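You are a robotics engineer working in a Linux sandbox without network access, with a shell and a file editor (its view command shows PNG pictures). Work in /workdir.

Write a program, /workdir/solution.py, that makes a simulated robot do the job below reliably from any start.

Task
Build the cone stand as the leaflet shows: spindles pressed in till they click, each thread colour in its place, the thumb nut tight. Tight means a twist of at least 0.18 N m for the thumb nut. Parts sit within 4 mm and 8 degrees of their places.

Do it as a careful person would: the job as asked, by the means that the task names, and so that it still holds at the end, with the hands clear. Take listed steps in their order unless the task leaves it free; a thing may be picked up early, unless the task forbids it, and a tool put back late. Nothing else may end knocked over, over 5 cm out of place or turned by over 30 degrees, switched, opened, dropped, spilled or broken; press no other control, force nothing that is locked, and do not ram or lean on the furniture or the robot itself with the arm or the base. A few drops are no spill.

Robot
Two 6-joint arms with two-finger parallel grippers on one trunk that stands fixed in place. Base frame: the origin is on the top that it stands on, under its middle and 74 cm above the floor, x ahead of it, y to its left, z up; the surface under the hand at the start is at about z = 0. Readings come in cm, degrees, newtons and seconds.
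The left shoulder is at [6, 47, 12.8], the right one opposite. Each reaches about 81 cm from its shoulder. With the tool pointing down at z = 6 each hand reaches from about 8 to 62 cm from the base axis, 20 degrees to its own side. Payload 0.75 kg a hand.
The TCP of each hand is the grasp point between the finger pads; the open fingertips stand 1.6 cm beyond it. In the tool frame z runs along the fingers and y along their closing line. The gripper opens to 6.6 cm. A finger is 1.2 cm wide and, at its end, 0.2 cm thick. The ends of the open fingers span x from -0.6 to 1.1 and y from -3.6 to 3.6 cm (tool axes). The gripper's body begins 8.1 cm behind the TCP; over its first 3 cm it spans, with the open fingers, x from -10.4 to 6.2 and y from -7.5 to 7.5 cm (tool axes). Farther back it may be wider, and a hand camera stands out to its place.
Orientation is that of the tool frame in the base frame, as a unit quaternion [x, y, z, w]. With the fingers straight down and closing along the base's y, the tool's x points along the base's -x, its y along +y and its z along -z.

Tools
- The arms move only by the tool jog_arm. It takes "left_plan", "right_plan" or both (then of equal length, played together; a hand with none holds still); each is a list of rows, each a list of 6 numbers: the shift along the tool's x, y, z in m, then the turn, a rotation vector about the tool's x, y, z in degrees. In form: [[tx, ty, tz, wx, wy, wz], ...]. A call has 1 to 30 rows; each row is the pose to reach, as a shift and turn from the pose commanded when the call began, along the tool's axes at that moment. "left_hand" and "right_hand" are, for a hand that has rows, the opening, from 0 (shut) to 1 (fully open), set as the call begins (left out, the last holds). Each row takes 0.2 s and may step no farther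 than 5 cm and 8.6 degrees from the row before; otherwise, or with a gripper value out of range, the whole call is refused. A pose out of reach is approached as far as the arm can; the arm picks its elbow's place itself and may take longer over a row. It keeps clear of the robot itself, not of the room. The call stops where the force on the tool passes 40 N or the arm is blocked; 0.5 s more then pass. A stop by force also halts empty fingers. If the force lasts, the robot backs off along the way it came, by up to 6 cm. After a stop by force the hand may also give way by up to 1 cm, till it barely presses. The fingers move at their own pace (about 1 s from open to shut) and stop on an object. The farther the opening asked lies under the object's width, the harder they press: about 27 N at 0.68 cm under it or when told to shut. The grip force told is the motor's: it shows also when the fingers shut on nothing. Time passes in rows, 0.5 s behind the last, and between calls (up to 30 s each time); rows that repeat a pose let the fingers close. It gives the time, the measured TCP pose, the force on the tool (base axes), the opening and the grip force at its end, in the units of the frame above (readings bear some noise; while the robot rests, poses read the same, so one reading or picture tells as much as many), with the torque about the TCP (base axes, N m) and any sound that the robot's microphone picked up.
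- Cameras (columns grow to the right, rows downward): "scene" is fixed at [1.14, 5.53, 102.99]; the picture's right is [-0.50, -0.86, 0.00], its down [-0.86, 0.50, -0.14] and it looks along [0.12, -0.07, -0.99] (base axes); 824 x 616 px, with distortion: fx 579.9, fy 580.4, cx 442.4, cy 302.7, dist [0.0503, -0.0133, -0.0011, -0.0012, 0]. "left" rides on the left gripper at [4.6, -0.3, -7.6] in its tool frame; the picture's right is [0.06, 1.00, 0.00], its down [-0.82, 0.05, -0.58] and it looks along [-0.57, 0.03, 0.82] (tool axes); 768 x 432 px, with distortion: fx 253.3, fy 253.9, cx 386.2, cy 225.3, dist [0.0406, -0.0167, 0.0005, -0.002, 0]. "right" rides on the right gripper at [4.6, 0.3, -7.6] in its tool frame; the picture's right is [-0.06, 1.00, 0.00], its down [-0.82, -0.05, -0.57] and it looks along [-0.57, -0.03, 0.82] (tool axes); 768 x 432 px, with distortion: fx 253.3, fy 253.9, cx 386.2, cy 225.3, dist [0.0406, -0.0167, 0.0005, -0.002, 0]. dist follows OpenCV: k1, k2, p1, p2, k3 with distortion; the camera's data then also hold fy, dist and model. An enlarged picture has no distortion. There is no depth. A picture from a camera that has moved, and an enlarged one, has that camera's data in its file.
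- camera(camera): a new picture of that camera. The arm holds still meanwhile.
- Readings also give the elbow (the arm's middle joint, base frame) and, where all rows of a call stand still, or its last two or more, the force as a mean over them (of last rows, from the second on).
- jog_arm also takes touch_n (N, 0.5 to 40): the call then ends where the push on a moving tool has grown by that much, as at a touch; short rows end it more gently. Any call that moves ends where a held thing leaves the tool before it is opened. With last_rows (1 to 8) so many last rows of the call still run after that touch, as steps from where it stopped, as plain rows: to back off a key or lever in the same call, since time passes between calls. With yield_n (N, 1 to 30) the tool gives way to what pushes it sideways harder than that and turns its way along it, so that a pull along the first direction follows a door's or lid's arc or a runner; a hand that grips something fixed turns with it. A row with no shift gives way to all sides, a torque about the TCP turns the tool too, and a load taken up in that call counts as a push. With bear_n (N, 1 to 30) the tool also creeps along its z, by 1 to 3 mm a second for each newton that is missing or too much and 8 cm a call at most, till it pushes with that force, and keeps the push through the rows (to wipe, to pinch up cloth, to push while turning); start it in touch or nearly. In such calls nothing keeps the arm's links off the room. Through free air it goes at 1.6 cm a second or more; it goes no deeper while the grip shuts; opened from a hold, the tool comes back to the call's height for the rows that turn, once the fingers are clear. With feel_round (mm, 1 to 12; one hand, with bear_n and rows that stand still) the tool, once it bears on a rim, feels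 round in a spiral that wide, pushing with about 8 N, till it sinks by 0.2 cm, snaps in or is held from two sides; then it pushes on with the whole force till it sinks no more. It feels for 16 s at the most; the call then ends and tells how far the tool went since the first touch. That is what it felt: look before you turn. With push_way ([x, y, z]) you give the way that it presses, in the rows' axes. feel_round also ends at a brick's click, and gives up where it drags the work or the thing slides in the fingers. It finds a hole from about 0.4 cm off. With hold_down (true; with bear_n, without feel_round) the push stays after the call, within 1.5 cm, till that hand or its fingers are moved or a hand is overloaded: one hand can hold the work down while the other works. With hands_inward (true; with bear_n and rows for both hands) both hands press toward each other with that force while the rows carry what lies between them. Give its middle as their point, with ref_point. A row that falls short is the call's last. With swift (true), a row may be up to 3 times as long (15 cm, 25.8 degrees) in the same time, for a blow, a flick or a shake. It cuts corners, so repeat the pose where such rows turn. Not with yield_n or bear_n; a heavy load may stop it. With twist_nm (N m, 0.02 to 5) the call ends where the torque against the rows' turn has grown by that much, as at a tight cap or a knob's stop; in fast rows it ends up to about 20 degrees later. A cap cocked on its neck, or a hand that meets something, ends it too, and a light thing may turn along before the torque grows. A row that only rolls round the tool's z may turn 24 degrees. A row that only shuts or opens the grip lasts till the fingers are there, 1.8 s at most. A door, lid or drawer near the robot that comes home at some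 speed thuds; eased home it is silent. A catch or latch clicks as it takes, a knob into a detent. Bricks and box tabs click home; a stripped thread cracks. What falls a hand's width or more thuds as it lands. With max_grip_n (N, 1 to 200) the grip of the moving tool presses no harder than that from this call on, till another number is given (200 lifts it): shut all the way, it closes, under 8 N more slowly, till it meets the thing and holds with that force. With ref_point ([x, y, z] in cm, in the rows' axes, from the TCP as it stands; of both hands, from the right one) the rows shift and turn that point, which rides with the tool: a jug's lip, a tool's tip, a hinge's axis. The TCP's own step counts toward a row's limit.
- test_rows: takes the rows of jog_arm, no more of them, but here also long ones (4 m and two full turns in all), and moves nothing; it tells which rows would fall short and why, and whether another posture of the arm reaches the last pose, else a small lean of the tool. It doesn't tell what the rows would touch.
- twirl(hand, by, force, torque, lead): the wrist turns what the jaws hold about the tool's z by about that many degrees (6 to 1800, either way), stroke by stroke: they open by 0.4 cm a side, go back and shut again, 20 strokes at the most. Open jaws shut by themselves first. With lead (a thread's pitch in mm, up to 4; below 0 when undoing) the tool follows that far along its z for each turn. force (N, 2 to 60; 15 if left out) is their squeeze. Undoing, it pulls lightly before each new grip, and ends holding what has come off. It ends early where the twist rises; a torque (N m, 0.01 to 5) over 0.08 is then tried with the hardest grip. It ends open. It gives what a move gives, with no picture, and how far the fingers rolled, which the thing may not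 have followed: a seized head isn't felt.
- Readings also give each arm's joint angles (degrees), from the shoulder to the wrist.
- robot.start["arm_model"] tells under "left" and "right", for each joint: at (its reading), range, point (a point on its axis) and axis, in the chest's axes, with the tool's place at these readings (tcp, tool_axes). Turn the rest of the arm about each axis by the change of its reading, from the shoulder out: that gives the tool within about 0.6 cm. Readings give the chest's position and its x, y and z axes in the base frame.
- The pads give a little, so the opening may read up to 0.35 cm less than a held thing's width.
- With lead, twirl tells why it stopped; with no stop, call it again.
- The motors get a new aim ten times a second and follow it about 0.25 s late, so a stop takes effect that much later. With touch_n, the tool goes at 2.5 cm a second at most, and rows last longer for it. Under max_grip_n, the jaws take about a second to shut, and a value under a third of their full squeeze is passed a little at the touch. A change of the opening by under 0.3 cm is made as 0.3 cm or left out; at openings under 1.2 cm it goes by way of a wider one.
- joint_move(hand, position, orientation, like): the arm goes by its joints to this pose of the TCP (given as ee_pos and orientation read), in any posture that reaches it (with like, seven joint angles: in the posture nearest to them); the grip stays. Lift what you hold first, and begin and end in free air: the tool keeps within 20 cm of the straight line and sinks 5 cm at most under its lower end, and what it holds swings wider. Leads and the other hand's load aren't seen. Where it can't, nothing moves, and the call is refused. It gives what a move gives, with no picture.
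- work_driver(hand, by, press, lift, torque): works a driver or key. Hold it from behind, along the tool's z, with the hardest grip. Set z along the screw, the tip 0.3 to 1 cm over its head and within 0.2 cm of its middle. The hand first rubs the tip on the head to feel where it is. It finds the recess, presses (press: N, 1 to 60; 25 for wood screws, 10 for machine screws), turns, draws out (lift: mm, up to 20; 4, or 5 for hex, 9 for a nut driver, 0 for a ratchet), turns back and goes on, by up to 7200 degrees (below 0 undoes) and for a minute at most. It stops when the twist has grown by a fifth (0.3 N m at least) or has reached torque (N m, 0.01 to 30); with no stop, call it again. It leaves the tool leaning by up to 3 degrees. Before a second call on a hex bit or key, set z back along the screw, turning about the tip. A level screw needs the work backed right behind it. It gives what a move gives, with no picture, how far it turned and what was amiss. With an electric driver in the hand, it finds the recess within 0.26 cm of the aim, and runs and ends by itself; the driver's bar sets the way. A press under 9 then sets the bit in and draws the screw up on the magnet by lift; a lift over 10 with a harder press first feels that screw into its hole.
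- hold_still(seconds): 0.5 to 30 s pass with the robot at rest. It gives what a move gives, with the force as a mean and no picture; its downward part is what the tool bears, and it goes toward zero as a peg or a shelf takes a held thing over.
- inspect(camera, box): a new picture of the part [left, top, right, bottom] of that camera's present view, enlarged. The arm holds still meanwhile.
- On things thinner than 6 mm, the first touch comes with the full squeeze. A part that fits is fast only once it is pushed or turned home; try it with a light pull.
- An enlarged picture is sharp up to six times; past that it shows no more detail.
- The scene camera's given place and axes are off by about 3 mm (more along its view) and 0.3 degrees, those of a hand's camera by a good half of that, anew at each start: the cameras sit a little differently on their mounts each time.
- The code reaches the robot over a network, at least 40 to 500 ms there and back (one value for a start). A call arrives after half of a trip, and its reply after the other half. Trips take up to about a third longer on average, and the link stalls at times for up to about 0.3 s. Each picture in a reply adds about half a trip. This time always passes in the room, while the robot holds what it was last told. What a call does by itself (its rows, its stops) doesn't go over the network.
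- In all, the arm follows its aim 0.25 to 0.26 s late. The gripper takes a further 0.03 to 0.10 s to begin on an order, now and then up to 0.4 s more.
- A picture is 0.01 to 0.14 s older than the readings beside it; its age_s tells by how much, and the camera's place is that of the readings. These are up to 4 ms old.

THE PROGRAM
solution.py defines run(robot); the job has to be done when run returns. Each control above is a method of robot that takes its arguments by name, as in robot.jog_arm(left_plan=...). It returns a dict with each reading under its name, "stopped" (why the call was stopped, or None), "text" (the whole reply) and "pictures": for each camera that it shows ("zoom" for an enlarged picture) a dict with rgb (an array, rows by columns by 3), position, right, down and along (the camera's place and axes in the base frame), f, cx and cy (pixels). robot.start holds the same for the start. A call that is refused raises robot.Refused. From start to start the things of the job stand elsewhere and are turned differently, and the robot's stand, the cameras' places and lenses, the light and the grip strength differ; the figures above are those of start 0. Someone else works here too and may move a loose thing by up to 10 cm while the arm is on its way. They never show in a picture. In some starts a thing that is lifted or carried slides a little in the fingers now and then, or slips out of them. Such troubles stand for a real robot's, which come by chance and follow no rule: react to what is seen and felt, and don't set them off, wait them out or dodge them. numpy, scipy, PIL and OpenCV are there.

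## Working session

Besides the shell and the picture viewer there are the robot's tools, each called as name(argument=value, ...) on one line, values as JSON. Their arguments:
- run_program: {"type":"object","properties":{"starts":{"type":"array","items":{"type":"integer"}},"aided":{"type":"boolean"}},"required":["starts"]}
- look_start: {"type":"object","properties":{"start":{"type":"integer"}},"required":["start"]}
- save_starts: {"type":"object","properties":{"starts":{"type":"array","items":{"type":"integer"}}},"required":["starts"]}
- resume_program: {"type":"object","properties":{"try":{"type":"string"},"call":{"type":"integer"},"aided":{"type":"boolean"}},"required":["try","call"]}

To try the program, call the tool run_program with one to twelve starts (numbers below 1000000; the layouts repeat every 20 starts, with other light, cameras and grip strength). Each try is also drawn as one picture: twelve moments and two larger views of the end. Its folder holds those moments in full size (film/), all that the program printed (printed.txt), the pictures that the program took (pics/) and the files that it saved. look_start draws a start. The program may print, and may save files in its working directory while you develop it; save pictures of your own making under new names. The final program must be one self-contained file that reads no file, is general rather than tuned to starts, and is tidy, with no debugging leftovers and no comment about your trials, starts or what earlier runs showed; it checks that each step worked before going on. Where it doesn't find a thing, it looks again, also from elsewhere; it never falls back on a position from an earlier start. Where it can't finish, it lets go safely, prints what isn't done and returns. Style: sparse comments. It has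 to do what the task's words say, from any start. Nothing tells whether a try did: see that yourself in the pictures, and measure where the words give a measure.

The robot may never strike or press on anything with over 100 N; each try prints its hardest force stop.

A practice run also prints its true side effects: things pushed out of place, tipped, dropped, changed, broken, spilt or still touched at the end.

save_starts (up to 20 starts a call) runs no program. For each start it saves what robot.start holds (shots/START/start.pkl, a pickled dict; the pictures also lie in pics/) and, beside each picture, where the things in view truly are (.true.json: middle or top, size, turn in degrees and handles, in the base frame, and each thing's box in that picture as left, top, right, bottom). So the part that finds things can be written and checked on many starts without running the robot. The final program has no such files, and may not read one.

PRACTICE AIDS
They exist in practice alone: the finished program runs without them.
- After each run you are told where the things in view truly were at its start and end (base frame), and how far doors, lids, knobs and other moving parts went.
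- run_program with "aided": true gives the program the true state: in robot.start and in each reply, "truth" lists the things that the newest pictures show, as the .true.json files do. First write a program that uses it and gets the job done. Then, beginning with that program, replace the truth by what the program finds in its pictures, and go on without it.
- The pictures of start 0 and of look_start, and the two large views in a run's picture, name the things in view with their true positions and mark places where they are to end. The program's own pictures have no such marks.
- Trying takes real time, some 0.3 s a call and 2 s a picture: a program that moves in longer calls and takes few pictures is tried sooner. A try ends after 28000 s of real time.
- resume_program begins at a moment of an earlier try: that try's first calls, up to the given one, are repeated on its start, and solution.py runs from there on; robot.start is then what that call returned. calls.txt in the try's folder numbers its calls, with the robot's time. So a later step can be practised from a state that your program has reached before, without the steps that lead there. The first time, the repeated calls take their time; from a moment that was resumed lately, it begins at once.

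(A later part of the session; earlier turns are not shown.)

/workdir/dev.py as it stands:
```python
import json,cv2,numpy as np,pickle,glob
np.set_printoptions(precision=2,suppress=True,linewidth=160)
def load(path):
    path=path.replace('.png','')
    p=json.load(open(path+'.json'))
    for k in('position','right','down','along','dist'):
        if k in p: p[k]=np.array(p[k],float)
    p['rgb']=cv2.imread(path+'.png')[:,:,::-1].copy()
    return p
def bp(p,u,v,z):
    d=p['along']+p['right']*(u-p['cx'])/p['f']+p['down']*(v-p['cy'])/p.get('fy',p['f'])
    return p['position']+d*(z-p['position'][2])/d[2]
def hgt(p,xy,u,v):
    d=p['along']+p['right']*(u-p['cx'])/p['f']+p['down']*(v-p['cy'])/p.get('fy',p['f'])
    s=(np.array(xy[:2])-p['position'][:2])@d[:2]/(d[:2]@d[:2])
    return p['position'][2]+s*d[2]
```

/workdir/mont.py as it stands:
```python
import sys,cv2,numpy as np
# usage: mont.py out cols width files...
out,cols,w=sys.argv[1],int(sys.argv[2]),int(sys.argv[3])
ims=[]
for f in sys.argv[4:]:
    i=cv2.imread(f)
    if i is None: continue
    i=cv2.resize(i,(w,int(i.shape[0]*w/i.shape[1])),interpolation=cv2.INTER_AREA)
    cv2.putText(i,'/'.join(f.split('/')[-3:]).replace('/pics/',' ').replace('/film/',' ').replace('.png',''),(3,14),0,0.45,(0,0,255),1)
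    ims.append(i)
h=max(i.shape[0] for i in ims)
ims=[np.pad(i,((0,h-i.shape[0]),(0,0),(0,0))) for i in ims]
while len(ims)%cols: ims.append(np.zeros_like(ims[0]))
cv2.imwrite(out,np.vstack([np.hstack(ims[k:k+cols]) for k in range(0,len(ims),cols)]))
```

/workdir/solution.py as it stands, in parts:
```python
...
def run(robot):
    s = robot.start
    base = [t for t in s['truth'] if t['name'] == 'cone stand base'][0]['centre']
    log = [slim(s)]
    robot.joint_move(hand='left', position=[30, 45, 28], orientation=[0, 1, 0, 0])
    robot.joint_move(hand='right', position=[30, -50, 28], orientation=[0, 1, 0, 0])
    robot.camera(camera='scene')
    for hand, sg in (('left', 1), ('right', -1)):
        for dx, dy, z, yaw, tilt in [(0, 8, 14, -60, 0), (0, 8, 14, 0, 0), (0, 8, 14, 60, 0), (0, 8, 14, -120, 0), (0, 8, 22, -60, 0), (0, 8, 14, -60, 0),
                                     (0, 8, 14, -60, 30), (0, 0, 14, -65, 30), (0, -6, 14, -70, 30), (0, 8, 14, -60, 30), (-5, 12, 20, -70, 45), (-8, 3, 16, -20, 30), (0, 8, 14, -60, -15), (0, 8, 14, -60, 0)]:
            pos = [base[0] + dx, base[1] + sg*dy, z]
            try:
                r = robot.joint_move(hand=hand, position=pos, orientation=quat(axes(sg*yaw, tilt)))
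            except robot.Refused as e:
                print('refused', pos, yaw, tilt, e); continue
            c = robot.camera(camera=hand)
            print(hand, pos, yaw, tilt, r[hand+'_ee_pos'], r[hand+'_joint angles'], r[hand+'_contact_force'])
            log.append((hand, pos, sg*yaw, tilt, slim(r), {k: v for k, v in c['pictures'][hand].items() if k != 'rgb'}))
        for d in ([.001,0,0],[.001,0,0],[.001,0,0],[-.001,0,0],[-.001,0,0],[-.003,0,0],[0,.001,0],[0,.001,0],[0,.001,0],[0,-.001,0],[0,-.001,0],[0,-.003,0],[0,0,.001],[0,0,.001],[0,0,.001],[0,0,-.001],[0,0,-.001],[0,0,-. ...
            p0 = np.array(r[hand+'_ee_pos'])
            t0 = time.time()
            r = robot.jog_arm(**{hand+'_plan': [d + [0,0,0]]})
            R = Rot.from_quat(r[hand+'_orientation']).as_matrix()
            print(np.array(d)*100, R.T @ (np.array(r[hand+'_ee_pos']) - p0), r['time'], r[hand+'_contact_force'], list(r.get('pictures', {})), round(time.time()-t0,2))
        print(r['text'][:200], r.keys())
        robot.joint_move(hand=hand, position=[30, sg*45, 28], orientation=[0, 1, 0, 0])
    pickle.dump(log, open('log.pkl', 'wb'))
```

View /workdir/view/a.png

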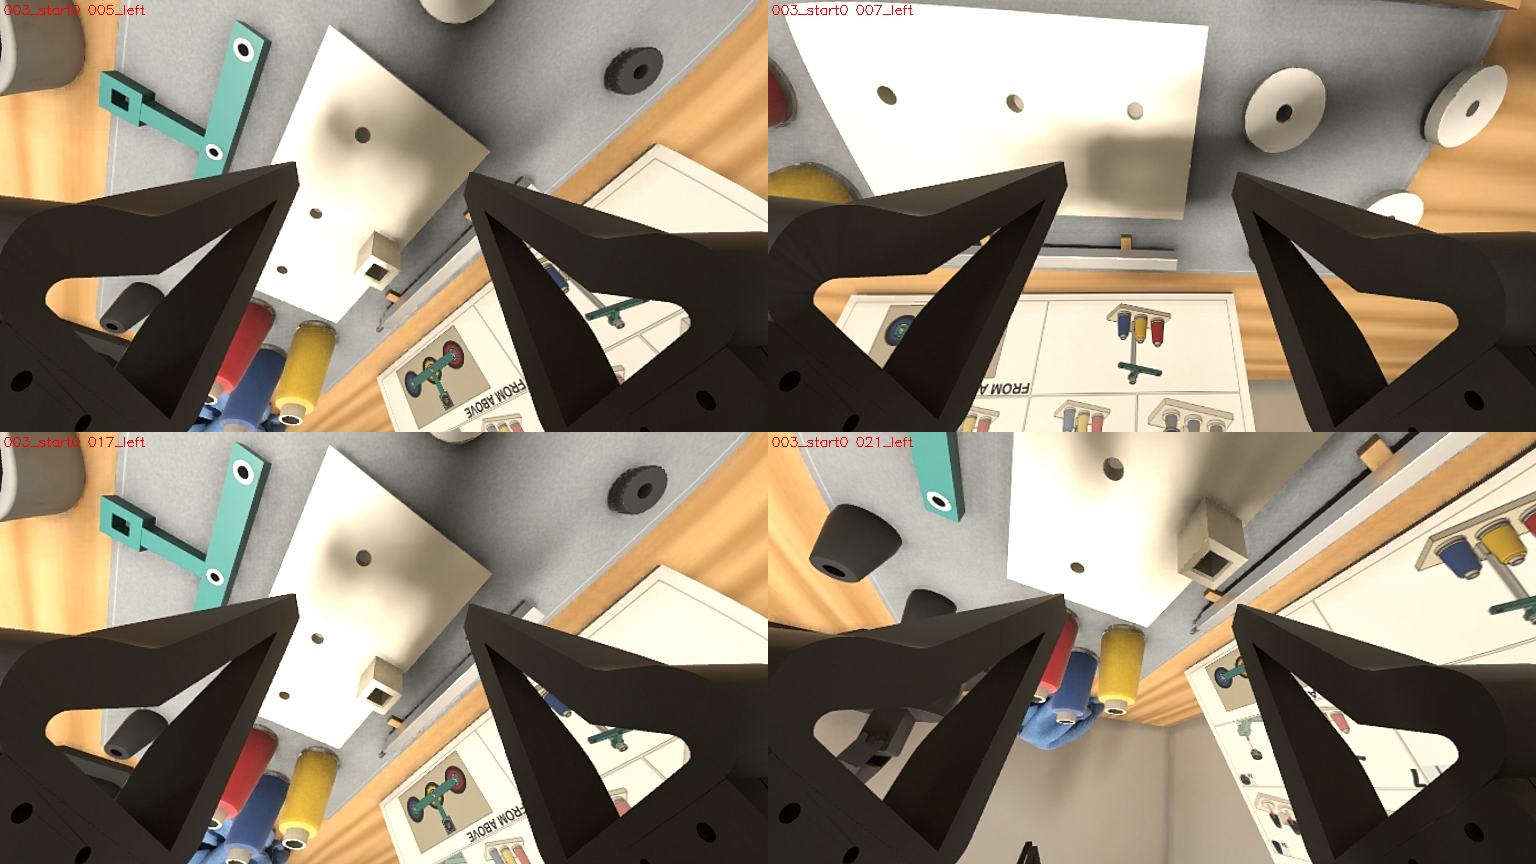

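```bash
cd /workdir; cat > src/vis0.py <<'EOF'
import numpy as np, cv2
from scipy.spatial.transform import Rotation as Rot
UP=np.array([0,0,1.])
def unit(v):
    v=np.asarray(v,float); return v/np.linalg.norm(v,axis=-1,keepdims=True)
def pose(R=None,p=(0,0,0)):
    T=np.eye(4); T[:3,3]=p
    if R is not None: T[:3,:3]=R
    return T
def inv(T): return pose(T[:3,:3].T,-T[:3,:3].T@T[:3,3])
def put(T,P): return np.asarray(P,float)@T[:3,:3].T+T[:3,3]
def turn(v): return Rot.from_rotvec(v,degrees=True).as_matrix()
def angles(R): return Rot.from_matrix(R).as_rotvec(degrees=True)
class View:
    def __init__(s,pic):
        s.rgb=pic['rgb']; s.h,s.w=s.rgb.shape[:2]
        s.img=cv2.GaussianBlur(s.rgb.astype(np.float32),(0,0),0.6)
        s.T=pose(Rot.from_matrix(np.column_stack([pic['right'],pic['down'],pic['along']])).as_matrix(),pic['position'])
        s.f=np.array([pic['f'],pic.get('fy',pic['f'])]); s.c=np.array([pic['cx'],pic['cy']]); s.dist=np.array(pic.get('dist',np.zeros(5)),float)
        s.hidden=np.zeros((s.h,s.w),np.uint8)
    def image_of(s,C):
        z=np.maximum(C[...,2],1e-3); x,y=C[...,0]/z,C[...,1]/z
        r2=np.minimum(x*x+y*y,3.6); k1,k2,p1,p2,_=s.dist; g=1+k1*r2+k2*r2*r2
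        return np.stack([x*g+2*p1*x*y+p2*(r2+2*x*x),y*g+p1*(r2+2*y*y)+2*p2*x*y],-1)*s.f+s.c
    def project(s,P): return s.image_of(put(inv(s.T),P))
    def sample(s,uv,img=None):
        img=s.img if img is None else img
        m=uv.reshape(-1,uv.shape[-2],2).astype(np.float32)
        return cv2.remap(img,m[...,0],m[...,1],cv2.INTER_LINEAR,borderMode=cv2.BORDER_REPLICATE).reshape(uv.shape[:-1]+img.shape[2:])
    def shows(s,uv,m=2):
        ok=(uv[...,0]>m)&(uv[...,0]<s.w-1-m)&(uv[...,1]>m)&(uv[...,1]<s.h-1-m)
        return ok&(s.hidden[np.clip(uv[...,1],0,s.h-1).astype(int),np.clip(uv[...,0],0,s.w-1).astype(int)]==0)
def line(a,b,out,sign,step=.5):
    a,b=np.array(a,float),np.array(b,float); n=max(2,int(np.linalg.norm(b-a)/step))
    t=(np.arange(n)[:,None]+.5)/n
    return np.hstack([a+(b-a)*t,np.tile(np.r_[unit(b-a),out,sign],(n,1))])
def ring(c,r,sign,n=20):
    a=np.arange(n)*2*np.pi/n; o=np.c_[np.cos(a),np.sin(a),0*a]
    return np.c_[np.asarray(c)+r*o,-o[:,1],o[:,0],0*a,o,np.full(n,sign)]
def rect(c,hx,hy,sign,step=.5):
    k=[np.add(c,(x*hx,y*hy,0)) for x,y in((1,-1),(1,1),(-1,1),(-1,-1))]
    return np.vstack([line(k[i],k[(i+1)%4],o,sign,step) for i,o in enumerate(((1,0,0),(0,1,0),(-1,0,0),(0,-1,0)))])
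def normals(v,M,E):
    C=put(M,E[:,:3]); uv=v.image_of(C)
    t=unit(v.image_of(C+.01*E[:,3:6]@M[:3,:3].T)-uv+1e-12); n=np.c_[t[:,1],-t[:,0]]
    n*=np.where(((v.image_of(C+.01*E[:,6:9]@M[:3,:3].T)-uv)*n).sum(1)<0,-1,1)[:,None]
    return uv,n,t,(C[:,2]>1)&v.shows(uv)
def search(v,uv,n,t,sign,reach):
    s=np.arange(-reach-1,reach+1.01,.5)
    q=uv[:,None]+n[:,None]*s[:,None]
    p=sum(v.sample(q+k*t[:,None]) for k in(-1,0,1))/3
    g=(p[:,:-2]-p[:,2:]); 
    m=np.linalg.norm(g,axis=2)/np.sqrt(p[:,1:-1].mean(2)+20)
    m=np.where(g.sum(2)*sign[:,None]<0,0,m)*v.shows(q[:,1:-1],0)
    pk=(m[:,1:-1]>=m[:,:-2])&(m[:,1:-1]>m[:,2:])
    sc=np.minimum(m[:,1:-1],4)**.7*pk*np.exp(-.5*(s[2:-2]/reach)**2)+1e-3*m[:,1:-1]*pk
    k=sc.argmax(1)+1; i=np.arange(len(k)); a,b,c=m[i,k-1],m[i,k],m[i,k+1]
    return s[k+1]+.25*(a-c)/np.minimum(a-2*b+c,-1e-6),b*pk[i,k-1]
def moved(T,d,about):
    R=turn(d[3:]); return pose(R,about-R@about+d[:3])@T
def fit(v,shape,T0,sig,reaches=(8,5,3,2,2),about=None):
    about=T0[:3,3] if about is None else about
    d=np.zeros(6); W=inv(v.T)
    for reach in reaches:
        T=moved(T0,d,about); M=W@T; E=shape(inv(M)[:3,3])
        uv,n,t,ok=normals(v,M,E); E,uv,n,t=E[ok],uv[ok],n[ok],t[ok]
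        if len(E)<6: return T0,0,0,None
        off,st=search(v,uv,n,t,E[:,9],reach)
        J=np.stack([((v.image_of(put(W@moved(T0,d+e*.01,about),E[:,:3]))-uv)*n).sum(1)/.01 for e in np.eye(6)],1)
        x=np.zeros(6); w0=np.clip((st-.4)/1.2,0,1)
        for c in(reach,reach/2,max(reach/4,.5),max(reach/6,.4)):
            w=w0/(1+((off-J@x)/c)**2)**2/.6**2
            H=J.T@(J*w[:,None])+np.diag(1/np.square(sig))
            x=np.linalg.solve(H,J.T@(w*off)-d/np.square(sig))
        d+=x
    r=off-J@x; good=(abs(r)<.8)&(st>.7)
    return moved(T0,d,about),good.mean(),good.sum(),(uv,n,off,good,np.sqrt(np.diag(np.linalg.inv(H))),r,E)
EOF
cat > e1.py <<'EOF'
from dev import *
import sys; sys.path.insert(0,'src')
from vis0 import *
BASE=np.vstack([rect((0,0,0),6.5,12,1)]+[ring((-1.7,y,0),.55,-1) for y in(-7.8,0,7.8)]+[rect((4.7,0,3.4),1.35,1.35,0,.3),rect((4.7,0,3.2),.75,.75,-1,.3)])
def hide(v):
    cv2.fillPoly(v.hidden,[np.array([(300,155),(305,190),(200,440),(0,440),(0,185)]),np.array([(462,168),(460,195),(550,440),(770,440),(770,215)])],1)
def coarse(v,T,R=36):
    E=BASE; best=(-1,)
    g=np.sqrt(cv2.GaussianBlur(v.img.mean(2),(0,0),1.5)+20)
    G=np.dstack([cv2.Sobel(g,cv2.CV_32F,1,0),cv2.Sobel(g,cv2.CV_32F,0,1)])*(v.hidden==0)[...,None]
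    T0=v.T.copy()
    for a in np.arange(-8,8.1,.7):
      for b in np.arange(-6,6.1,.7):
       for c in (-4,-2,0,2,4):
        Tc=T0@pose(turn((a,b,c)))
        uv,n,t,ok=normals(v,inv(Tc)@T,E)
        s=(np.clip(-(v.sample(uv,G)*n).sum(1)*E[:,9],-1,3)*ok).sum()
        if s>best[0]: best=(s,Tc)
    return best[1]
out={}
for st,c,yaw in((0,(25.7,-1.6),-1),(13,(26.2,-2.2),0),(5,(25.6,.3),0)):
    d=f'runs/003_start{st}/'
    log=pickle.load(open(d+'log.pkl','rb'))
    fs=[f for f in sorted(glob.glob(d+'pics/*.png')) if 'scene' not in f and '/000' not in f]
    T=pose(turn((0,0,yaw)),c+(2.6,)); rows=[]
    for f,L in zip(fs,log[1:]):
        v=View(load(f)); hide(v); T0=v.T.copy()
        v.T=coarse(v,T)
        T2,q,n,info=fit(v,lambda c:BASE,T,[2,2,2,5,5,5],(10,8,5,3,2,2),about=v.T[:3,3])
        Tc=T@inv(T2)@v.T
        h=L[0]; r=L[4]; tool=pose(Rot.from_quat(r[h+'_orientation']).as_matrix(),r[h+'_ee_pos'])
        X=inv(tool)@T0; true=Tc@inv(X)
        D=inv(tool)@true
        print(st,h[0],L[2],L[3],'q%.2f %3d'%(q,n),'world',true[:3,3]-tool[:3,3],angles(true[:3,:3]@tool[:3,:3].T),'tool',D[:3,3],angles(D[:3,:3])) if st!=5 else 0
        rows.append((h,r,tool,true,X,q,n))
        im=v.rgb[:,:,::-1].copy()
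        for p,nn,o,g in zip(*info[:4]): cv2.circle(im,tuple(np.round(p).astype(int)),1,(0,255,0) if g else (0,0,255),-1)
        cv2.imwrite('view/fit_%d_%s'%(st,f.split('/')[-1]),im)
    out[st]=(log[0],rows)
pickle.dump(out,open('cal1.pkl','wb'))
EOF
time python3 e1.py
```

```text
0 l -60 0 q0.74 165 world [0.31 0.37 0.35] [ 0.08  3.05 -1.12] tool [ 0.17  0.46 -0.35] [2.57 1.6  1.18]
0 l 0 0 q0.48  78 world [-0.27 -0.26  0.35] [ 3.68  0.73 -1.53] tool [ 0.27 -0.25 -0.36] [-3.7   0.73  1.5 ]
0 l 60 0 q0.80  95 world [0.06 0.3  0.4 ] [ 0.91  2.99 -0.96] tool [-0.29  0.11 -0.39] [-3.03  0.7   1.01]
0 l -120 0 q0.91 157 world [0.34 0.2  0.22] [ 0.01  3.43 -1.14] tool [ 0.35  0.19 -0.22] [ 2.98 -1.66  1.2 ]
0 l -60 0 q0.79 185 world [0.43 0.43 0.32] [-0.06  3.12 -1.55] tool [ 0.18  0.59 -0.31] [2.68 1.49 1.65]
0 l -60 0 q0.75 170 world [0.31 0.33 0.38] [ 0.11  2.97 -1.17] tool [ 0.14  0.44 -0.37] [2.51 1.57 1.21]
0 l -60 30 q0.69 132 world [0.65 0.44 0.12] [ 0.66  2.22 -0.52] tool [-0.01  0.79 -0.13] [ 1.64  1.68 -0.29]
0 l -65 30 q0.72 127 world [0.72 0.51 0.13] [ 0.57  2.15 -0.71] tool [ 0.07  0.87 -0.19] [ 1.83  1.45 -0.18]
0 l -70 30 q0.74  82 world [0.67 0.56 0.19] [ 0.15  1.72 -1.16] tool [ 0.16  0.82 -0.31] [1.92 0.75 0.28]
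0 l -60 30 q0.71 137 world [0.73 0.43 0.16] [ 0.64  2.35 -0.58] tool [-0.06  0.84 -0.14] [ 1.81  1.7  -0.3 ]
0 l -70 45 q0.75 158 world [0.45 0.27 0.11] [ 0.78  0.91 -0.36] tool [-0.    0.52 -0.14] [ 0.67  1.05 -0.13]
0 l -60 -15 q0.73 154 world [0.35 0.39 0.42] [-0.42  3.6  -1.24] tool [ 0.28  0.49 -0.36] [2.86 1.41 2.13]
0 l -60 0 q0.76 169 world [0.42 0.33 0.36] [ 0.08  3.49 -1.11] tool [ 0.1   0.53 -0.36] [2.94 1.8  1.23]
0 r 60 0 q0.71 136 world [ 0.81 -0.31  0.19] [-2.18 -0.74  0.52] tool [-0.13 -0.86 -0.19] [ 1.74  1.52 -0.48]
0 r 0 0 q0.86 107 world [ 0.49 -0.16  0.05] [-1.95 -2.4   0.67] tool [-0.49 -0.16 -0.05] [ 1.98 -2.39 -0.62]
0 r -60 0 q0.75  91 world [0.51 0.16 0.15] [-3.   -2.18  0.39] tool [-0.12  0.51 -0.16] [-0.36 -3.69 -0.33]
0 r 120 0 q0.73 140 world [ 0.91 -0.29  0.02] [-2.21 -0.83  0.45] tool [ 0.7  -0.66 -0.02] [-0.36  2.34 -0.42]
0 r 60 0 q0.75 157 world [ 0.97 -0.28  0.09] [-2.07 -0.78 -0.19] tool [-0.23 -0.98 -0.1 ] [1.7  1.41 0.26]
0 r 60 0 q0.74 140 world [ 0.83 -0.29  0.17] [-2.15 -0.64  0.44] tool [-0.16 -0.86 -0.17] [ 1.64  1.54 -0.42]
0 r 60 30 q0.69 134 world [ 0.36 -0.3  -0.03] [-1.7  -0.31  1.28] tool [ 0.08 -0.47 -0.01] [ 0.39  1.32 -1.66]
0 r 65 30 q0.63 112 world [ 0.32 -0.31 -0.07] [-1.66 -0.56  1.14] tool [ 0.16 -0.42 -0.  ] [ 0.53  1.26 -1.59]
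0 r 70 30 q0.76  81 world [ 0.16 -0.44 -0.25] [-1.12 -1.02  1.4 ] tool [ 0.43 -0.3   0.05] [ 0.52  0.7  -1.87]
0 r 60 30 q0.68 132 world [ 0.29 -0.25 -0.04] [-1.71 -0.32  1.42] tool [ 0.09 -0.38  0.01] [ 0.31  1.32 -1.79]
0 r 70 45 q0.72 152 world [-0.01 -0.19 -0.41] [-1.83 -1.68  1.26] tool [ 0.41 -0.06  0.17] [ 0.73  1.14 -2.43]
0 r 60 -15 q0.74 151 world [ 0.63 -0.2   0.18] [-2.36 -2.03  0.29] tool [-0.08 -0.65 -0.21] [2.9  1.06 0.53]
0 r 60 0 q0.73 140 world [ 0.77 -0.27  0.17] [-2.22 -0.72  0.53] tool [-0.14 -0.81 -0.18] [ 1.75  1.57 -0.46]
13 l -60 0 q0.78 166 world [ 0.4  -0.34  0.03] [-1.28  1.97  1.89] tool [-0.49  0.17 -0.05] [ 2.4  -0.11 -1.82]
13 l 0 0 q0.85 122 world [ 0.06 -0.06 -0.01] [-1.43  0.61  1.99] tool [-0.06 -0.06  0.01] [ 1.47  0.64 -1.96]
13 l 60 0 q0.73  97 world [ 0.1  -0.18  0.06] [-0.6   1.93  2.12] tool [ 0.1  -0.17 -0.06] [-1.38  1.53 -2.08]
13 l -120 0 q0.89 154 world [ 0.17 -0.54 -0.1 ] [-1.28  1.76  1.79] tool [-0.38  0.42  0.09] [ 0.92 -2.01 -1.74]
13 l -60 0 q0.85 200 world [ 0.67 -0.28 -0.01] [-1.35  2.16  1.69] tool [-0.57  0.45 -0.01] [ 2.6  -0.11 -1.6 ]
13 l -60 0 q0.78 170 world [ 0.44 -0.34  0.05] [-1.32  1.99  1.87] tool [-0.51  0.21 -0.05] [ 2.41 -0.17 -1.84]
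13 l -60 30 q0.73 134 world [ 0.53 -0.3   0.24] [-1.92  2.35  1.52] tool [-0.57  0.3   0.03] [ 1.94 -0.47 -2.75]
13 l -65 30 q0.72 125 world [ 0.34 -0.29  0.27] [-1.89  1.86  1.5 ] tool [-0.49  0.18 -0.04] [ 1.48 -0.9  -2.5 ]
13 l -70 30 q0.77  76 world [ 0.31 -0.3   0.28] [-2.11  1.71  1.31] tool [-0.47  0.18 -0.07] [ 1.45 -1.38 -2.27]
13 l -60 30 q0.70 129 world [ 0.51 -0.31  0.26] [-1.88  2.38  1.53] tool [-0.58  0.29  0.02] [ 1.91 -0.46 -2.77]
13 l -70 45 q0.78 152 world [ 0.3  -0.34  0.41] [-1.74  1.61  1.6 ] tool [-0.59  0.16 -0.  ] [ 0.44 -1.08 -2.62]
13 l -60 -15 q0.76 164 world [ 0.35 -0.23 -0.15] [-1.14  1.59  1.83] tool [-0.4   0.2   0.04] [ 2.37 -0.23 -1.21]
13 l -60 0 q0.75 157 world [ 0.44 -0.35  0.  ] [-1.32  2.1   1.88] tool [-0.52  0.21 -0.02] [ 2.55 -0.1  -1.79]
13 r 60 0 q0.79 145 world [ 1.24 -1.04  0.19] [-4.46  0.7  -1.6 ] tool [ 0.29 -1.59 -0.19] [1.57 4.21 1.64]
13 r 0 0 q0.89 124 world [ 1.41 -1.14  0.07] [-4.39  0.44 -1.6 ] tool [-1.4  -1.15 -0.07] [4.37 0.5  1.64]
13 r -60 0 q0.86  70 world [ 1.26 -0.98  0.19] [-5.66  0.02 -1.87] tool [-1.49  0.58 -0.19] [ 2.92 -4.82  1.94]
13 r 120 0 q0.78 152 world [ 1.05 -1.1   0.16] [-4.65  0.18 -1.61] tool [ 1.48 -0.37 -0.14] [-2.46  3.93  1.66]
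13 r 60 0 q0.84 160 world [ 1.42 -1.11  0.14] [-4.38  0.77 -2.24] tool [ 0.25 -1.79 -0.13] [1.43 4.18 2.3 ]
13 r 60 0 q0.77 142 world [ 1.24 -1.06  0.16] [-4.44  0.68 -1.68] tool [ 0.3  -1.6  -0.16] [1.64 4.18 1.68]
13 r 60 30 q0.76 146 world [ 1.07 -0.87 -0.51] [-3.57  2.27 -0.65] tool [ 0.44 -1.37  0.35] [0.13 4.22 0.66]
13 r 65 30 q0.69 122 world [ 0.98 -0.88 -0.46] [-3.65  1.46 -0.91] tool [ 0.54 -1.26  0.22] [0.64 3.92 0.69]
13 r 70 30 q0.68  88 world [ 0.92 -0.97 -0.49] [-3.32  0.99 -0.68] tool [ 0.75 -1.2   0.15] [0.54 3.46 0.49]
13 r 60 30 q0.72 141 world [ 1.02 -0.86 -0.49] [-3.57  2.17 -0.61] tool [ 0.45 -1.31  0.32] [0.17 4.18 0.61]
13 r 70 45 q0.81 188 world [ 0.7  -0.58 -0.83] [-3.45  2.22  0.36] tool [ 0.8  -0.85  0.4 ] [-0.91  4.    0.36]
13 r 60 -15 q0.72 129 world [ 1.36 -1.02  0.46] [-4.71  0.44 -1.68] tool [ 0.33 -1.69 -0.39] [1.42 4.29 2.18]
13 r 60 0 q0.73 134 world [ 1.32 -1.09  0.18] [-4.39  1.11 -1.55] tool [ 0.29 -1.69 -0.17] [1.19 4.36 1.59]
real	0m45.850s
user	0m40.495s
sys	0m0.304s
```

```bash
cd /workdir; cat > e2.py <<'EOF'
from dev import *
import sys; sys.path.insert(0,'src')
from vis0 import *
from scipy.optimize import least_squares
out=pickle.load(open('cal1.pkl','rb'))
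J=[0,1,3,4,5,6]
def mk(m):
    at=np.array(m['at'])[J]; P=np.array(m['point'])[J]+[0,0,12.81]; A=unit(np.array(m['axis'])[J])
    T0=pose(Rot.from_matrix(np.array(m['tool_axes']).T).as_matrix(),np.array(m['tcp'])+[0,0,12.81])
    def fk(q,full=False):
        T=np.eye(4); ps=[];As=[]
        for p,a,d in zip(P,A,q-at):
            ps.append(put(T,p)); As.append(T[:3,:3]@a)
            R=turn(a*d); T=T@pose(R,p-R@p)
        return (T@T0,np.array(ps),np.array(As)) if full else T@T0
    return fk
def tau(fk,q):
    T,ps,As=fk(q,True)
    cs=[ps[0],(ps[1]+ps[2])/2,(ps[2]+ps[3])/2,(ps[3]+ps[4])/2,ps[5]*.5+ps[4]*.5,put(T,(-1.5,0,-9))]
    ms=[0,.8,.32,.41,.12,.6]
    return np.array([sum(m*9.81*np.cross((c-ps[j])/100,-UP)@As[j] for m,c in list(zip(ms,cs))[j:]) for j in range(6)])
if __name__=='__main__':
  for st,(s,rows) in out.items():
    for h in('left','right'):
        fk=mk(s['arm_model'][h]); R=[r for r in rows if r[0]==h and r[5]>.6]
        qs=[np.array(r[1][h+'_joint angles'])[J] for r in R]
        e=np.array([np.r_[fk(q)[:3,3]-r[2][:3,3],angles(fk(q)[:3,:3]@r[2][:3,:3].T)] for q,r in zip(qs,R)])
        print(st,h,'fk err',abs(e).max(0))
        if st==0: print(R[0][4]); 
        def res(x):
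            o=[]
            for q,r in zip(qs,R):
                t=tau(fk,q)
                T=fk(q+x[:6]+x[12:18]*np.tanh(t/.03))@inv(fk(q))@r[2]@pose(turn(x[9:12]),x[6:9])
                T=pose(turn((0,0,x[18])),(0,0,0))@pose(None,(-26,0,0))@T; T[0,3]+=26
                o+=list((T[:3,3]-r[3][:3,3])/.05)+list(angles(T[:3,:3]@r[3][:3,:3].T)/.2)
            return np.r_[o,x[:6]/3,x[6:9]/.15,x[9:12]/.2,x[12:18]/1,x[18]/.3]
        x=least_squares(res,np.zeros(19)).x; r=res(x)[:6*len(R)].reshape(-1,6)*np.r_[[.05]*3,[.2]*3]
        print('  off',x[:6],'mount',x[6:12],'back',x[12:18],x[18]); print('  rms',np.sqrt((r**2).mean(0)))
        if st==13 and h=='right': print(np.c_[r,[tau(fk,q) for q in qs]])
EOF
python3 e2.py
```

```text
0 left fk err [0.03 0.04 0.06 0.11 0.09 0.17]
[[ 0.06 -0.82 -0.57  4.63]
 [ 1.    0.05  0.03 -0.26]
 [ 0.   -0.57  0.82 -7.55]
 [ 0.    0.    0.    1.  ]]
  off [-1.43  0.56 -1.13  2.49  2.26 -2.53] mount [-0.01  0.14 -0.18  0.28 -0.23  0.01] back [ 0.    0.06 -0.13  0.05 -0.07 -0.32] -0.4608418382612975
  rms [0.08 0.04 0.07 0.26 0.29 0.15]
0 right fk err [0.06 0.04 0.08 0.13 0.16 0.11]
[[-0.06 -0.82 -0.57  4.61]
 [ 1.   -0.05 -0.03  0.33]
 [ 0.   -0.58  0.82 -7.57]
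 [ 0.    0.    0.    1.  ]]
  off [ 0.35  1.42 -1.21 -2.68  1.33  0.82] mount [ 0.2  -0.07 -0.58 -0.68 -0.29  0.  ] back [ 0.    0.16 -0.13  0.04 -0.03 -0.16] 0.36360951280362735
  rms [0.13 0.05 0.12 0.28 0.49 0.15]
13 left fk err [0.07 0.03 0.06 0.14 0.1  0.09]
  off [-0.64  0.31 -0.49  1.68 -0.14  1.18] mount [-0.16  0.17 -0.03  0.46 -0.19 -0.  ] back [ 0.    0.03 -0.05  0.11 -0.14 -0.54] -0.3190470413470162
  rms [0.16 0.07 0.07 0.26 0.49 0.19]
13 right fk err [0.05 0.03 0.06 0.11 0.1  0.11]
  off [-0.98  1.64 -1.94 -1.9   4.75  2.6 ] mount [-0.06  0.06 -0.3  -0.51 -0.22  0.02] back [-0.    0.18 -0.22  0.02 -0.02 -0.39] 1.6300973574043602
  rms [0.11 0.07 0.15 0.33 0.37 0.15]
[[-0.03 -0.01 -0.05  0.12 -0.09 -0.    0.    5.72  3.4   0.    0.07 -0.  ]
 [-0.13  0.06  0.06  0.11 -0.35  0.01  0.    5.72  3.36  0.08  0.03 -0.  ]
 [ 0.03 -0.2  -0.05  0.89 -0.23  0.32  0.    5.63  3.28  0.07 -0.06 -0.  ]
 [ 0.1  -0.02 -0.01 -0.19  0.65 -0.01  0.    5.73  3.36 -0.07  0.03  0.  ]
 [-0.23  0.02  0.03 -0.   -0.23  0.19  0.    5.81  3.5   0.    0.06 -0.  ]
 [-0.04 -0.   -0.04  0.13 -0.03  0.04  0.    5.77  3.43  0.    0.08 -0.  ]
 [ 0.02  0.01  0.13 -0.14 -0.55 -0.2   0.    4.48  3.54  0.01  0.41 -0.  ]
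 [ 0.06 -0.05 -0.11 -0.19 -0.01 -0.02  0.    5.62  3.62  0.01  0.41 -0.  ]
 [ 0.04 -0.03 -0.24 -0.64  0.37 -0.22  0.    6.59  3.71 -0.01  0.41  0.  ]
 [ 0.07 -0.01  0.11 -0.14 -0.44 -0.21  0.    4.47  3.54  0.01  0.41 -0.  ]
 [ 0.19 -0.11  0.41 -0.2   0.26 -0.    0.    2.72  3.82 -0.07  0.53 -0.  ]
 [-0.14 -0.01 -0.12 -0.03 -0.39  0.01  0.    6.48  3.27 -0.   -0.11  0.  ]
 [-0.12  0.03 -0.05  0.04 -0.51 -0.03  0.    5.86  3.39  0.    0.07 -0.  ]]
5 left fk err [0.06 0.05 0.07 0.18 0.17 0.13]
  off [-0.79  1.28 -1.71 -0.74  3.5  -1.05] mount [-0.03  0.26 -0.19  0.55 -0.19  0.  ] back [-0.    0.14 -0.19  0.05 -0.08 -0.2 ] -1.4107301344105212
  rms [0.14 0.07 0.12 0.25 0.35 0.14]
5 right fk err [0.05 0.06 0.08 0.13 0.14 0.1 ]
  off [ 1.98  0.24 -0.28 -3.02 -2.36 -4.19] mount [ 0.2   0.08 -0.2   0.04 -0.15 -0.03] back [ 0.    0.03 -0.03  0.07  0.03 -0.74] -0.8043423119624182
  rms [0.13 0.1  0.08 0.22 0.57 0.21]
```

```bash
cd /workdir; cat > src/arm0.py <<'EOF'
import pickle
JOINTS=[0,1,3,4,5,6]
def axes(yaw, tilt):
    a, t = np.radians([yaw, tilt])
    z = np.array([np.cos(a)*np.sin(t), np.sin(a)*np.sin(t), -np.cos(t)])
    y = np.array([-np.sin(a), np.cos(a), 0])
    return np.column_stack([np.cross(y, z), y, z])
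def quat(R): return Rot.from_matrix(R).as_quat().tolist()
def slim(r): return {k: v for k, v in r.items() if k not in ('pictures', 'text', 'truth')}
def gap(A,B): return np.r_[A[:3,3]-B[:3,3],angles(A[:3,:3]@B[:3,:3].T)]
class Kin:
    def __init__(s,start,h):
        m=start['arm_model'][h]; o=np.array(start['chest position'])
        s.at=np.array(m['at'])[JOINTS]; s.P=np.array(m['point'])[JOINTS]+o; s.A=unit(np.array(m['axis'])[JOINTS])
        s.T0=pose(Rot.from_matrix(np.array(m['tool_axes']).T).as_matrix(),np.array(m['tcp'])+o)
        s.lim=np.array(m['range'])[JOINTS]
    def chain(s,q):
        T=np.eye(4); ps=[];As=[]
        for p,a,R in zip(s.P,s.A,turn(s.A*(q-s.at)[:,None])):
            ps.append(put(T,p)); As.append(T[:3,:3]@a); T=T@pose(R,p-R@p)
        T=T@s.T0; ps,As=np.array(ps),np.array(As)
        return T,np.vstack([np.radians(np.cross(As,T[:3,3]-ps)).T,As.T]),ps
    def fk(s,q): return s.chain(q)[0]
    def ik(s,T,q):
        q=np.array(q,float); w=np.array([1,1,1,.3,.3,.3])
        for _ in range(60):
            F,J,_=s.chain(q); e=gap(T,F)*w
            if abs(e).max()<.003: return q
            J=J*w[:,None]; d=np.linalg.solve(J.T@J+1e-4*np.eye(6),J.T@e)
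            q=np.clip(q+d*min(1,20/abs(d).max()),s.lim[:,0],s.lim[:,1])
def read(r,h): return pose(Rot.from_quat(r[h+'_orientation']).as_matrix(),r[h+'_ee_pos'])
def row(A,B):
    D=inv(A)@B; return list(D[:3,3]/100)+list(angles(D[:3,:3]))
EOF
cat src/vis0.py src/arm0.py - > solution.py <<'EOF'
def run(robot):
    s = robot.start
    log=[slim(s)]
    K={h:Kin(s,h) for h in('left','right')}
    robot.joint_move(hand='right', position=[30, -50, 28], orientation=[0, 1, 0, 0])
    H=('left','right')
    for p,yaw,tilt in [((25,14,14),-60,0),((32,18,22),-55,25),((30,12,30),-55,40),((15,25,15),-60,0),((40,28,14),-30,0),((35,12,16),-50,25)]:
        C={};Q={}
        for h,sg in zip(H,(1,-1)):
            C[h]=pose(axes(sg*yaw,tilt),np.array(p)*[1,sg,1]+[0,0,(sg<0)*2])
            r=robot.joint_move(hand=h,position=C[h][:3,3].tolist(),orientation=quat(C[h][:3,:3]))
            Q[h]=K[h].ik(C[h],np.array(r[h+'_joint angles'])[JOINTS])
        for seq in ([-2,-4,-3,-2,-1,0],[2,3.5,2,1,0,0],[-1],[-1.5],[-2],[-2.3],[-2.3],[0],[.3],[.6]):
            plan={}
            for h in H:
                Ts=[K[h].fk(Q[h]+k*np.array([1,1,-1,1,1,1])*(1,1,1,1,1,1)) for k in seq]
                plan[h+'_plan']=[row(C[h],T) for T in Ts]; C[h]=Ts[-1]
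            try: r=robot.jog_arm(**plan)
            except robot.Refused as e:
                print(e); break
            log.append((p,seq[-1],dict(C),dict(Q),slim(r)))
    robot.joint_move(hand='right', position=[30, -50, 28], orientation=[0, 1, 0, 0])
    robot.joint_move(hand='left', position=[28, 10, 12], orientation=quat(axes(-60,0)))
    for g in(1,.5,.15,0):
        r=robot.jog_arm(left_plan=[[0]*6],left_hand=g)
        print(g,r['left_finger_gap'],r['left_grasp_force'],r['time'])
        robot.camera(camera='left')
    robot.inspect(camera='left',box=[300,120,470,216])
    robot.jog_arm(left_plan=[[0]*6],left_hand=1)
    robot.joint_move(hand='right', position=[28, -22, 16], orientation=quat(axes(90,65)))
    for yaw in(0,-90,90):
        r=robot.joint_move(hand='left', position=[28, 10, 12], orientation=quat(axes(yaw,0)))
        log.append(slim(r))
        robot.inspect(camera='right',box=[200,150,570,400])
    pickle.dump(log, open('log.pkl', 'wb'))
EOF
python3 - <<'EOF'
s=open('/workdir/solution.py').read()
s=s.replace("[-2,-4,-3,-2,-1,0],[2,3.5,2,1,0,0]","[-1.5,-3,-3,-2,-1,0],[1.5,3,3,2,1,0]").replace("[-2.3],[-2.3],[0]","[-2.3],[-2.3],[-1,0]")
open('/workdir/solution.py','w').write(s)
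EOF
```

```text
(no output)
```

run_program(starts=[0,5])

```text
start 0: the program ran to its end; ended at 106 s after 92 calls; force stops 0; side effects: none; picture: runs/004_start0/film.png
truly, at the start (base frame, cm): cone stand base middle [25.7, -1.6, 3.3], turned -91.0 degrees; foam pad middle [23.4, 30.6, 1.1], turned -54.0 degrees; cone holder middle [9.1, -15.5, 2.9], turned 113.0 degrees; thread cone middle [23.2, -20.0, 5.4], turned -91.0 degrees; foam pad middle [24.1, 17.0, 1.1], turned -91.0 degrees; cone holder middle [11.7, -23.9, 2.9], turned -71.0 degrees; thread cone middle [31.4, -19.6, 5.4], turned -63.0 degrees; foam pad middle [32.9, 29.3, 1.1], turned -104.0 degrees; cone holder middle [18.4, -35.9, 2.3], turned 8.0 degrees; thread cone middle [27.8, -28.0, 5.4], turned 156.0 degrees; square mast middle [37.2, -1.4, 2.0], turned 42.0 degrees; thread guide bar middle [11.7, -1.3, 1.2], turned 89.0 degrees; steel spindle middle [14.8, 26.2, 5.4], turned 89.0 degrees; steel spindle middle [14.7, 21.4, 5.4], turned 89.0 degrees; steel spindle middle [14.6, 16.6, 5.4], turned 89.0 degrees; thumb nut middle [36.9, 18.8, 1.4], turned 127.0 degrees
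truly, at the end (base frame, cm): cone stand base middle [25.7, -1.6, 3.3], turned -91.0 degrees; foam pad middle [23.4, 30.6, 1.1], turned -54.0 degrees; cone holder middle [9.1, -15.5, 2.9], turned 113.0 degrees; thread cone middle [23.2, -20.0, 5.4], turned -91.0 degrees; foam pad middle [24.1, 17.0, 1.1], turned -91.0 degrees; cone holder middle [11.7, -23.9, 2.9], turned -71.0 degrees; thread cone middle [31.4, -19.6, 5.4], turned -63.0 degrees; foam pad middle [32.9, 29.3, 1.1], turned -104.0 degrees; cone holder middle [18.4, -35.9, 2.3], turned 8.0 degrees; thread cone middle [27.8, -28.0, 5.4], turned 156.0 degrees; square mast middle [37.2, -1.4, 2.0], turned 42.0 degrees; thread guide bar middle [11.7, -1.3, 1.2], turned 89.0 degrees; steel spindle middle [14.8, 26.2, 5.4], turned 89.0 degrees; steel spindle middle [14.7, 21.4, 5.4], turned 89.0 degrees; steel spindle middle [14.6, 16.6, 5.4], turned 89.0 degrees; thumb nut middle [36.9, 18.8, 1.4], turned 127.0 degrees
1 6.6 0.0 89.4
0.5 3.3 0.0 90.9
0.15 1.0 0.2 92.2
0 0.0 21.5 93.5

start 5: the program ran to its end; ended at 106 s after 92 calls; force stops 0; side effects: none; picture: runs/004_start5/film.png
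truly, at the start (base frame, cm): cone stand base middle [25.6, 0.3, 3.3], turned -90.0 degrees; foam pad middle [23.5, 27.8, 1.1], turned -90.0 degrees; cone holder middle [9.5, -19.3, 2.9], turned -122.0 degrees; thread cone middle [23.7, -18.2, 5.4], turned -90.0 degrees; foam pad middle [22.2, 18.8, 1.1], turned 18.0 degrees; cone holder middle [11.9, -26.8, 2.9], turned 8.0 degrees; thread cone middle [34.6, -18.6, 5.4], turned -117.0 degrees; foam pad middle [32.4, 23.9, 1.1], turned -139.0 degrees; cone holder middle [14.7, -33.7, 2.5], turned 41.0 degrees; thread cone middle [38.4, -30.2, 5.4], turned 51.0 degrees; square mast middle [37.1, 0.8, 2.0], turned 30.0 degrees; thread guide bar middle [11.6, 0.3, 1.2], turned 90.0 degrees; steel spindle middle [14.0, 27.8, 5.4], turned 90.0 degrees; steel spindle middle [14.0, 23.0, 5.4], turned 90.0 degrees; steel spindle middle [14.1, 18.2, 5.4], turned 90.0 degrees; thumb nut middle [35.8, 15.6, 1.4], turned 150.0 degrees
truly, at the end (base frame, cm): cone stand base middle [25.6, 0.3, 3.3], turned -90.0 degrees; foam pad middle [23.5, 27.8, 1.1], turned -90.0 degrees; cone holder middle [9.5, -19.3, 2.9], turned -122.0 degrees; thread cone middle [23.7, -18.2, 5.4], turned -90.0 degrees; foam pad middle [22.2, 18.8, 1.1], turned 18.0 degrees; cone holder middle [11.9, -26.8, 2.9], turned 8.0 degrees; thread cone middle [34.6, -18.6, 5.4], turned -117.0 degrees; foam pad middle [32.4, 23.9, 1.1], turned -139.0 degrees; cone holder middle [14.7, -33.7, 2.5], turned 41.0 degrees; thread cone middle [38.4, -30.2, 5.4], turned 51.0 degrees; square mast middle [37.1, 0.8, 2.0], turned 30.0 degrees; thread guide bar middle [11.6, 0.3, 1.2], turned 90.0 degrees; steel spindle middle [14.0, 27.8, 5.4], turned 90.0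 degrees; steel spindle middle [14.0, 23.0, 5.4], turned 90.0 degrees; steel spindle middle [14.1, 18.2, 5.4], turned 90.0 degrees; thumb nut middle [35.8, 15.6, 1.4], turned 150.0 degrees
1 6.6 0.2 89.1
0.5 3.3 0.1 90.6
0.15 1.0 0.0 92.1
0 0.0 24.9 93.4
```

```bash
cd /workdir; cat > e3.py <<'EOF'
from dev import *
exec(open('src/vis0.py').read()); exec(open('src/arm0.py').read())
for st in(0,5):
    log=pickle.load(open(f'runs/004_start{st}/log.pkl','rb'))
    for h in('left','right'):
        K=Kin(log[0],h); rows={}
        for L in log[1:]:
            if isinstance(L,dict): continue
            p,k,C,Q,r=L
            q=np.array(r[h+'_joint angles'])[JOINTS]; J=K.chain(q)[1]
            rows.setdefault(p,[]).append((k,np.linalg.solve(J,gap(C[h],read(r,h))),q))
        for p,v in rows.items():
            sg=np.array([1,1,-1,1,1,1])
            print(st,h[0],p,'q',v[0][2].round(0),'sag',(v[0][1]+v[1][1])/2,'band',(v[0][1]-v[1][1])/2*sg)
            if st==0 and h=='left' and p[0] in(25,):
                for k,e,q in v: print('     ',k,e)
EOF
python3 e3.py
```

```text
0 l (25, 14, 14) q [ 60.   7. 100.  -0.  75.  -0.] sag [ 0.04 -0.91 -0.5  -0.15 -0.1  -0.04] band [0.28 0.55 0.33 0.25 0.04 0.33]
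      0 [ 0.31 -0.35 -0.83  0.1  -0.05  0.29]
      0 [-0.24 -1.46 -0.18 -0.4  -0.14 -0.37]
      -1 [-0.33 -1.62  0.18 -0.14 -0.42 -0.16]
      -1.5 [-0.42 -1.61  0.17 -0.14 -0.53 -0.39]
      -2 [-0.35 -1.69  0.21 -0.08 -0.48 -0.4 ]
      -2.3 [-0.35 -1.4  -0.25 -0.08  0.16 -0.5 ]
      -2.3 [-0.34 -1.39 -0.28 -0.08  0.19 -0.5 ]
      0 [ 0.18 -0.31 -1.03  0.46  0.03 -0.05]
      0.3 [ 0.46 -0.17 -1.07  0.11  0.07  0.26]
      0.6 [ 0.33 -0.11 -1.2   0.33  0.33  0.14]
0 l (32, 18, 22) q [ 46. -10. 107.   4.  59. -10.] sag [-0.02 -0.86 -0.46  0.23 -0.35 -0.18] band [0.26 0.5  0.51 0.2  0.14 0.28]
0 l (30, 12, 30) q [ 56. -12.  99.  -1.  54.   1.] sag [-0.01 -0.68 -0.76  0.03 -0.06 -0.08] band [0.34 0.48 0.49 0.18 0.25 0.36]
0 l (15, 25, 15) q [ 67. -21. 128.  -0.  74.   7.] sag [ 0.16 -0.45 -0.58 -0.1  -0.04  0.18] band [0.37 0.36 0.51 0.18 0.17 0.32]
0 l (40, 28, 14) q [29.  8. 98. -0. 75. -1.] sag [ 0.04 -1.06 -0.31  0.02 -0.18 -0.06] band [0.37 0.59 0.48 0.14 0.1  0.56]
0 l (35, 12, 16) q [ 50.   4. 103.  -0.  49.   0.] sag [ 0.04 -0.77 -0.77  0.1  -0.02  0.  ] band [0.34 0.69 0.61 0.12 0.25 0.57]
0 r (25, 14, 14) q [60.  6. 97.  0. 78. -0.] sag [ 0.1  -0.91 -0.47 -0.12 -0.07  0.13] band [ 0.34  0.54  0.4  -0.05  0.09  0.45]
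0 r (32, 18, 22) q [ 46. -10. 104.   4.  63. -10.] sag [ 0.1  -0.62 -0.63 -0.12 -0.21  0.18] band [0.24 0.44 0.45 0.16 0.17 0.2 ]
0 r (30, 12, 30) q [ 56. -11.  95.  -0.  58.   0.] sag [ 0.06 -0.72 -0.64 -0.13 -0.17  0.09] band [ 0.26  0.57  0.52 -0.02  0.12  0.29]
0 r (15, 25, 15) q [ 68. -22. 124.  -0.  79.   8.] sag [-0.03 -0.49 -0.44  0.02 -0.17 -0.16] band [0.14 0.46 0.58 0.19 0.35 0.13]
0 r (40, 28, 14) q [29.  7. 96. -0. 79. -1.] sag [ 0.05 -1.   -0.44 -0.12 -0.18  0.11] band [0.21 0.72 0.63 0.19 0.34 0.4 ]
0 r (35, 12, 16) q [ 50.   4. 100.  -0.  53.   0.] sag [-0.01 -0.86 -0.77 -0.04  0.07  0.02] band [0.11 0.64 0.43 0.25 0.16 0.28]
5 l (25, 14, 14) q [ 60.   6. 100.  -0.  74.  -0.] sag [-0.11 -0.72 -0.64  0.12 -0.03 -0.15] band [0.23 0.63 0.58 0.19 0.25 0.27]
5 l (32, 18, 22) q [ 46. -10. 108.   4.  59. -11.] sag [ 0.11 -0.71 -0.62  0.04 -0.18  0.21] band [ 0.5   0.63  0.74 -0.04  0.27  0.64]
5 l (30, 12, 30) q [ 55. -12. 100.  -0.  54.   0.] sag [ 0.19 -0.74 -0.71 -0.33 -0.14  0.48] band [0.36 0.65 0.74 0.03 0.28 0.46]
5 l (15, 25, 15) q [ 68. -21. 127.  -0.  75.   8.] sag [-0.12 -0.4  -0.6   0.21  0.05 -0.3 ] band [0.22 0.41 0.5  0.19 0.02 0.19]
5 l (40, 28, 14) q [29.  8. 98. -0. 75. -1.] sag [-0.06 -0.84 -0.5  -0.06 -0.06  0.09] band [0.28 0.58 0.42 0.24 0.02 0.21]
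5 l (35, 12, 16) q [ 50.   5. 103.  -0.  49.   1.] sag [-0.01 -1.05 -0.48 -0.02 -0.08 -0.2 ] band [0.15 0.66 0.63 0.4  0.23 0.02]
5 r (25, 14, 14) q [60.  6. 97. -0. 78.  0.] sag [-0.24 -1.06 -0.34 -0.   -0.06 -0.32] band [ 0.25  0.58  0.4   0.03 -0.05  0.42]
5 r (32, 18, 22) q [ 46. -10. 104.   4.  63. -10.] sag [ 0.07 -0.65 -0.59 -0.06 -0.25  0.19] band [ 0.18  0.47  0.56  0.15 -0.    0.2 ]
5 r (30, 12, 30) q [ 56. -11.  95.  -1.  58.   1.] sag [-0.28 -0.77 -0.55  0.34 -0.17 -0.5 ] band [0.27 0.52 0.63 0.16 0.19 0.39]
5 r (15, 25, 15) q [ 68. -22. 124.  -0.  79.   8.] sag [-0.2  -0.37 -0.58  0.19 -0.22 -0.19] band [0.14 0.37 0.6  0.21 0.21 0.04]
5 r (40, 28, 14) q [29.  7. 96. -0. 78. -1.] sag [-0.05 -0.92 -0.49 -0.01 -0.01  0.03] band [0.09 0.69 0.65 0.21 0.27 0.22]
5 r (35, 12, 16) q [ 50.   4. 100.  -0.  53.  -0.] sag [-0.05 -0.82 -0.79 -0.   -0.03  0.02] band [ 0.3   0.57  0.35  0.07 -0.13  0.61]
```

```bash
cd /workdir; P=runs/004_start5/pics; ls $P | grep png | tr '\n' ' '; python3 mont.py view/a.png 2 768 $(ls $P/*.png | tail -8)
```

```text
000_left.png 000_right.png 000_scene.png 093_left.png 095_left.png 097_left.png 100_left.png 101_zoom.png 106_zoom.png 108_zoom.png 111_zoom.png 
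```

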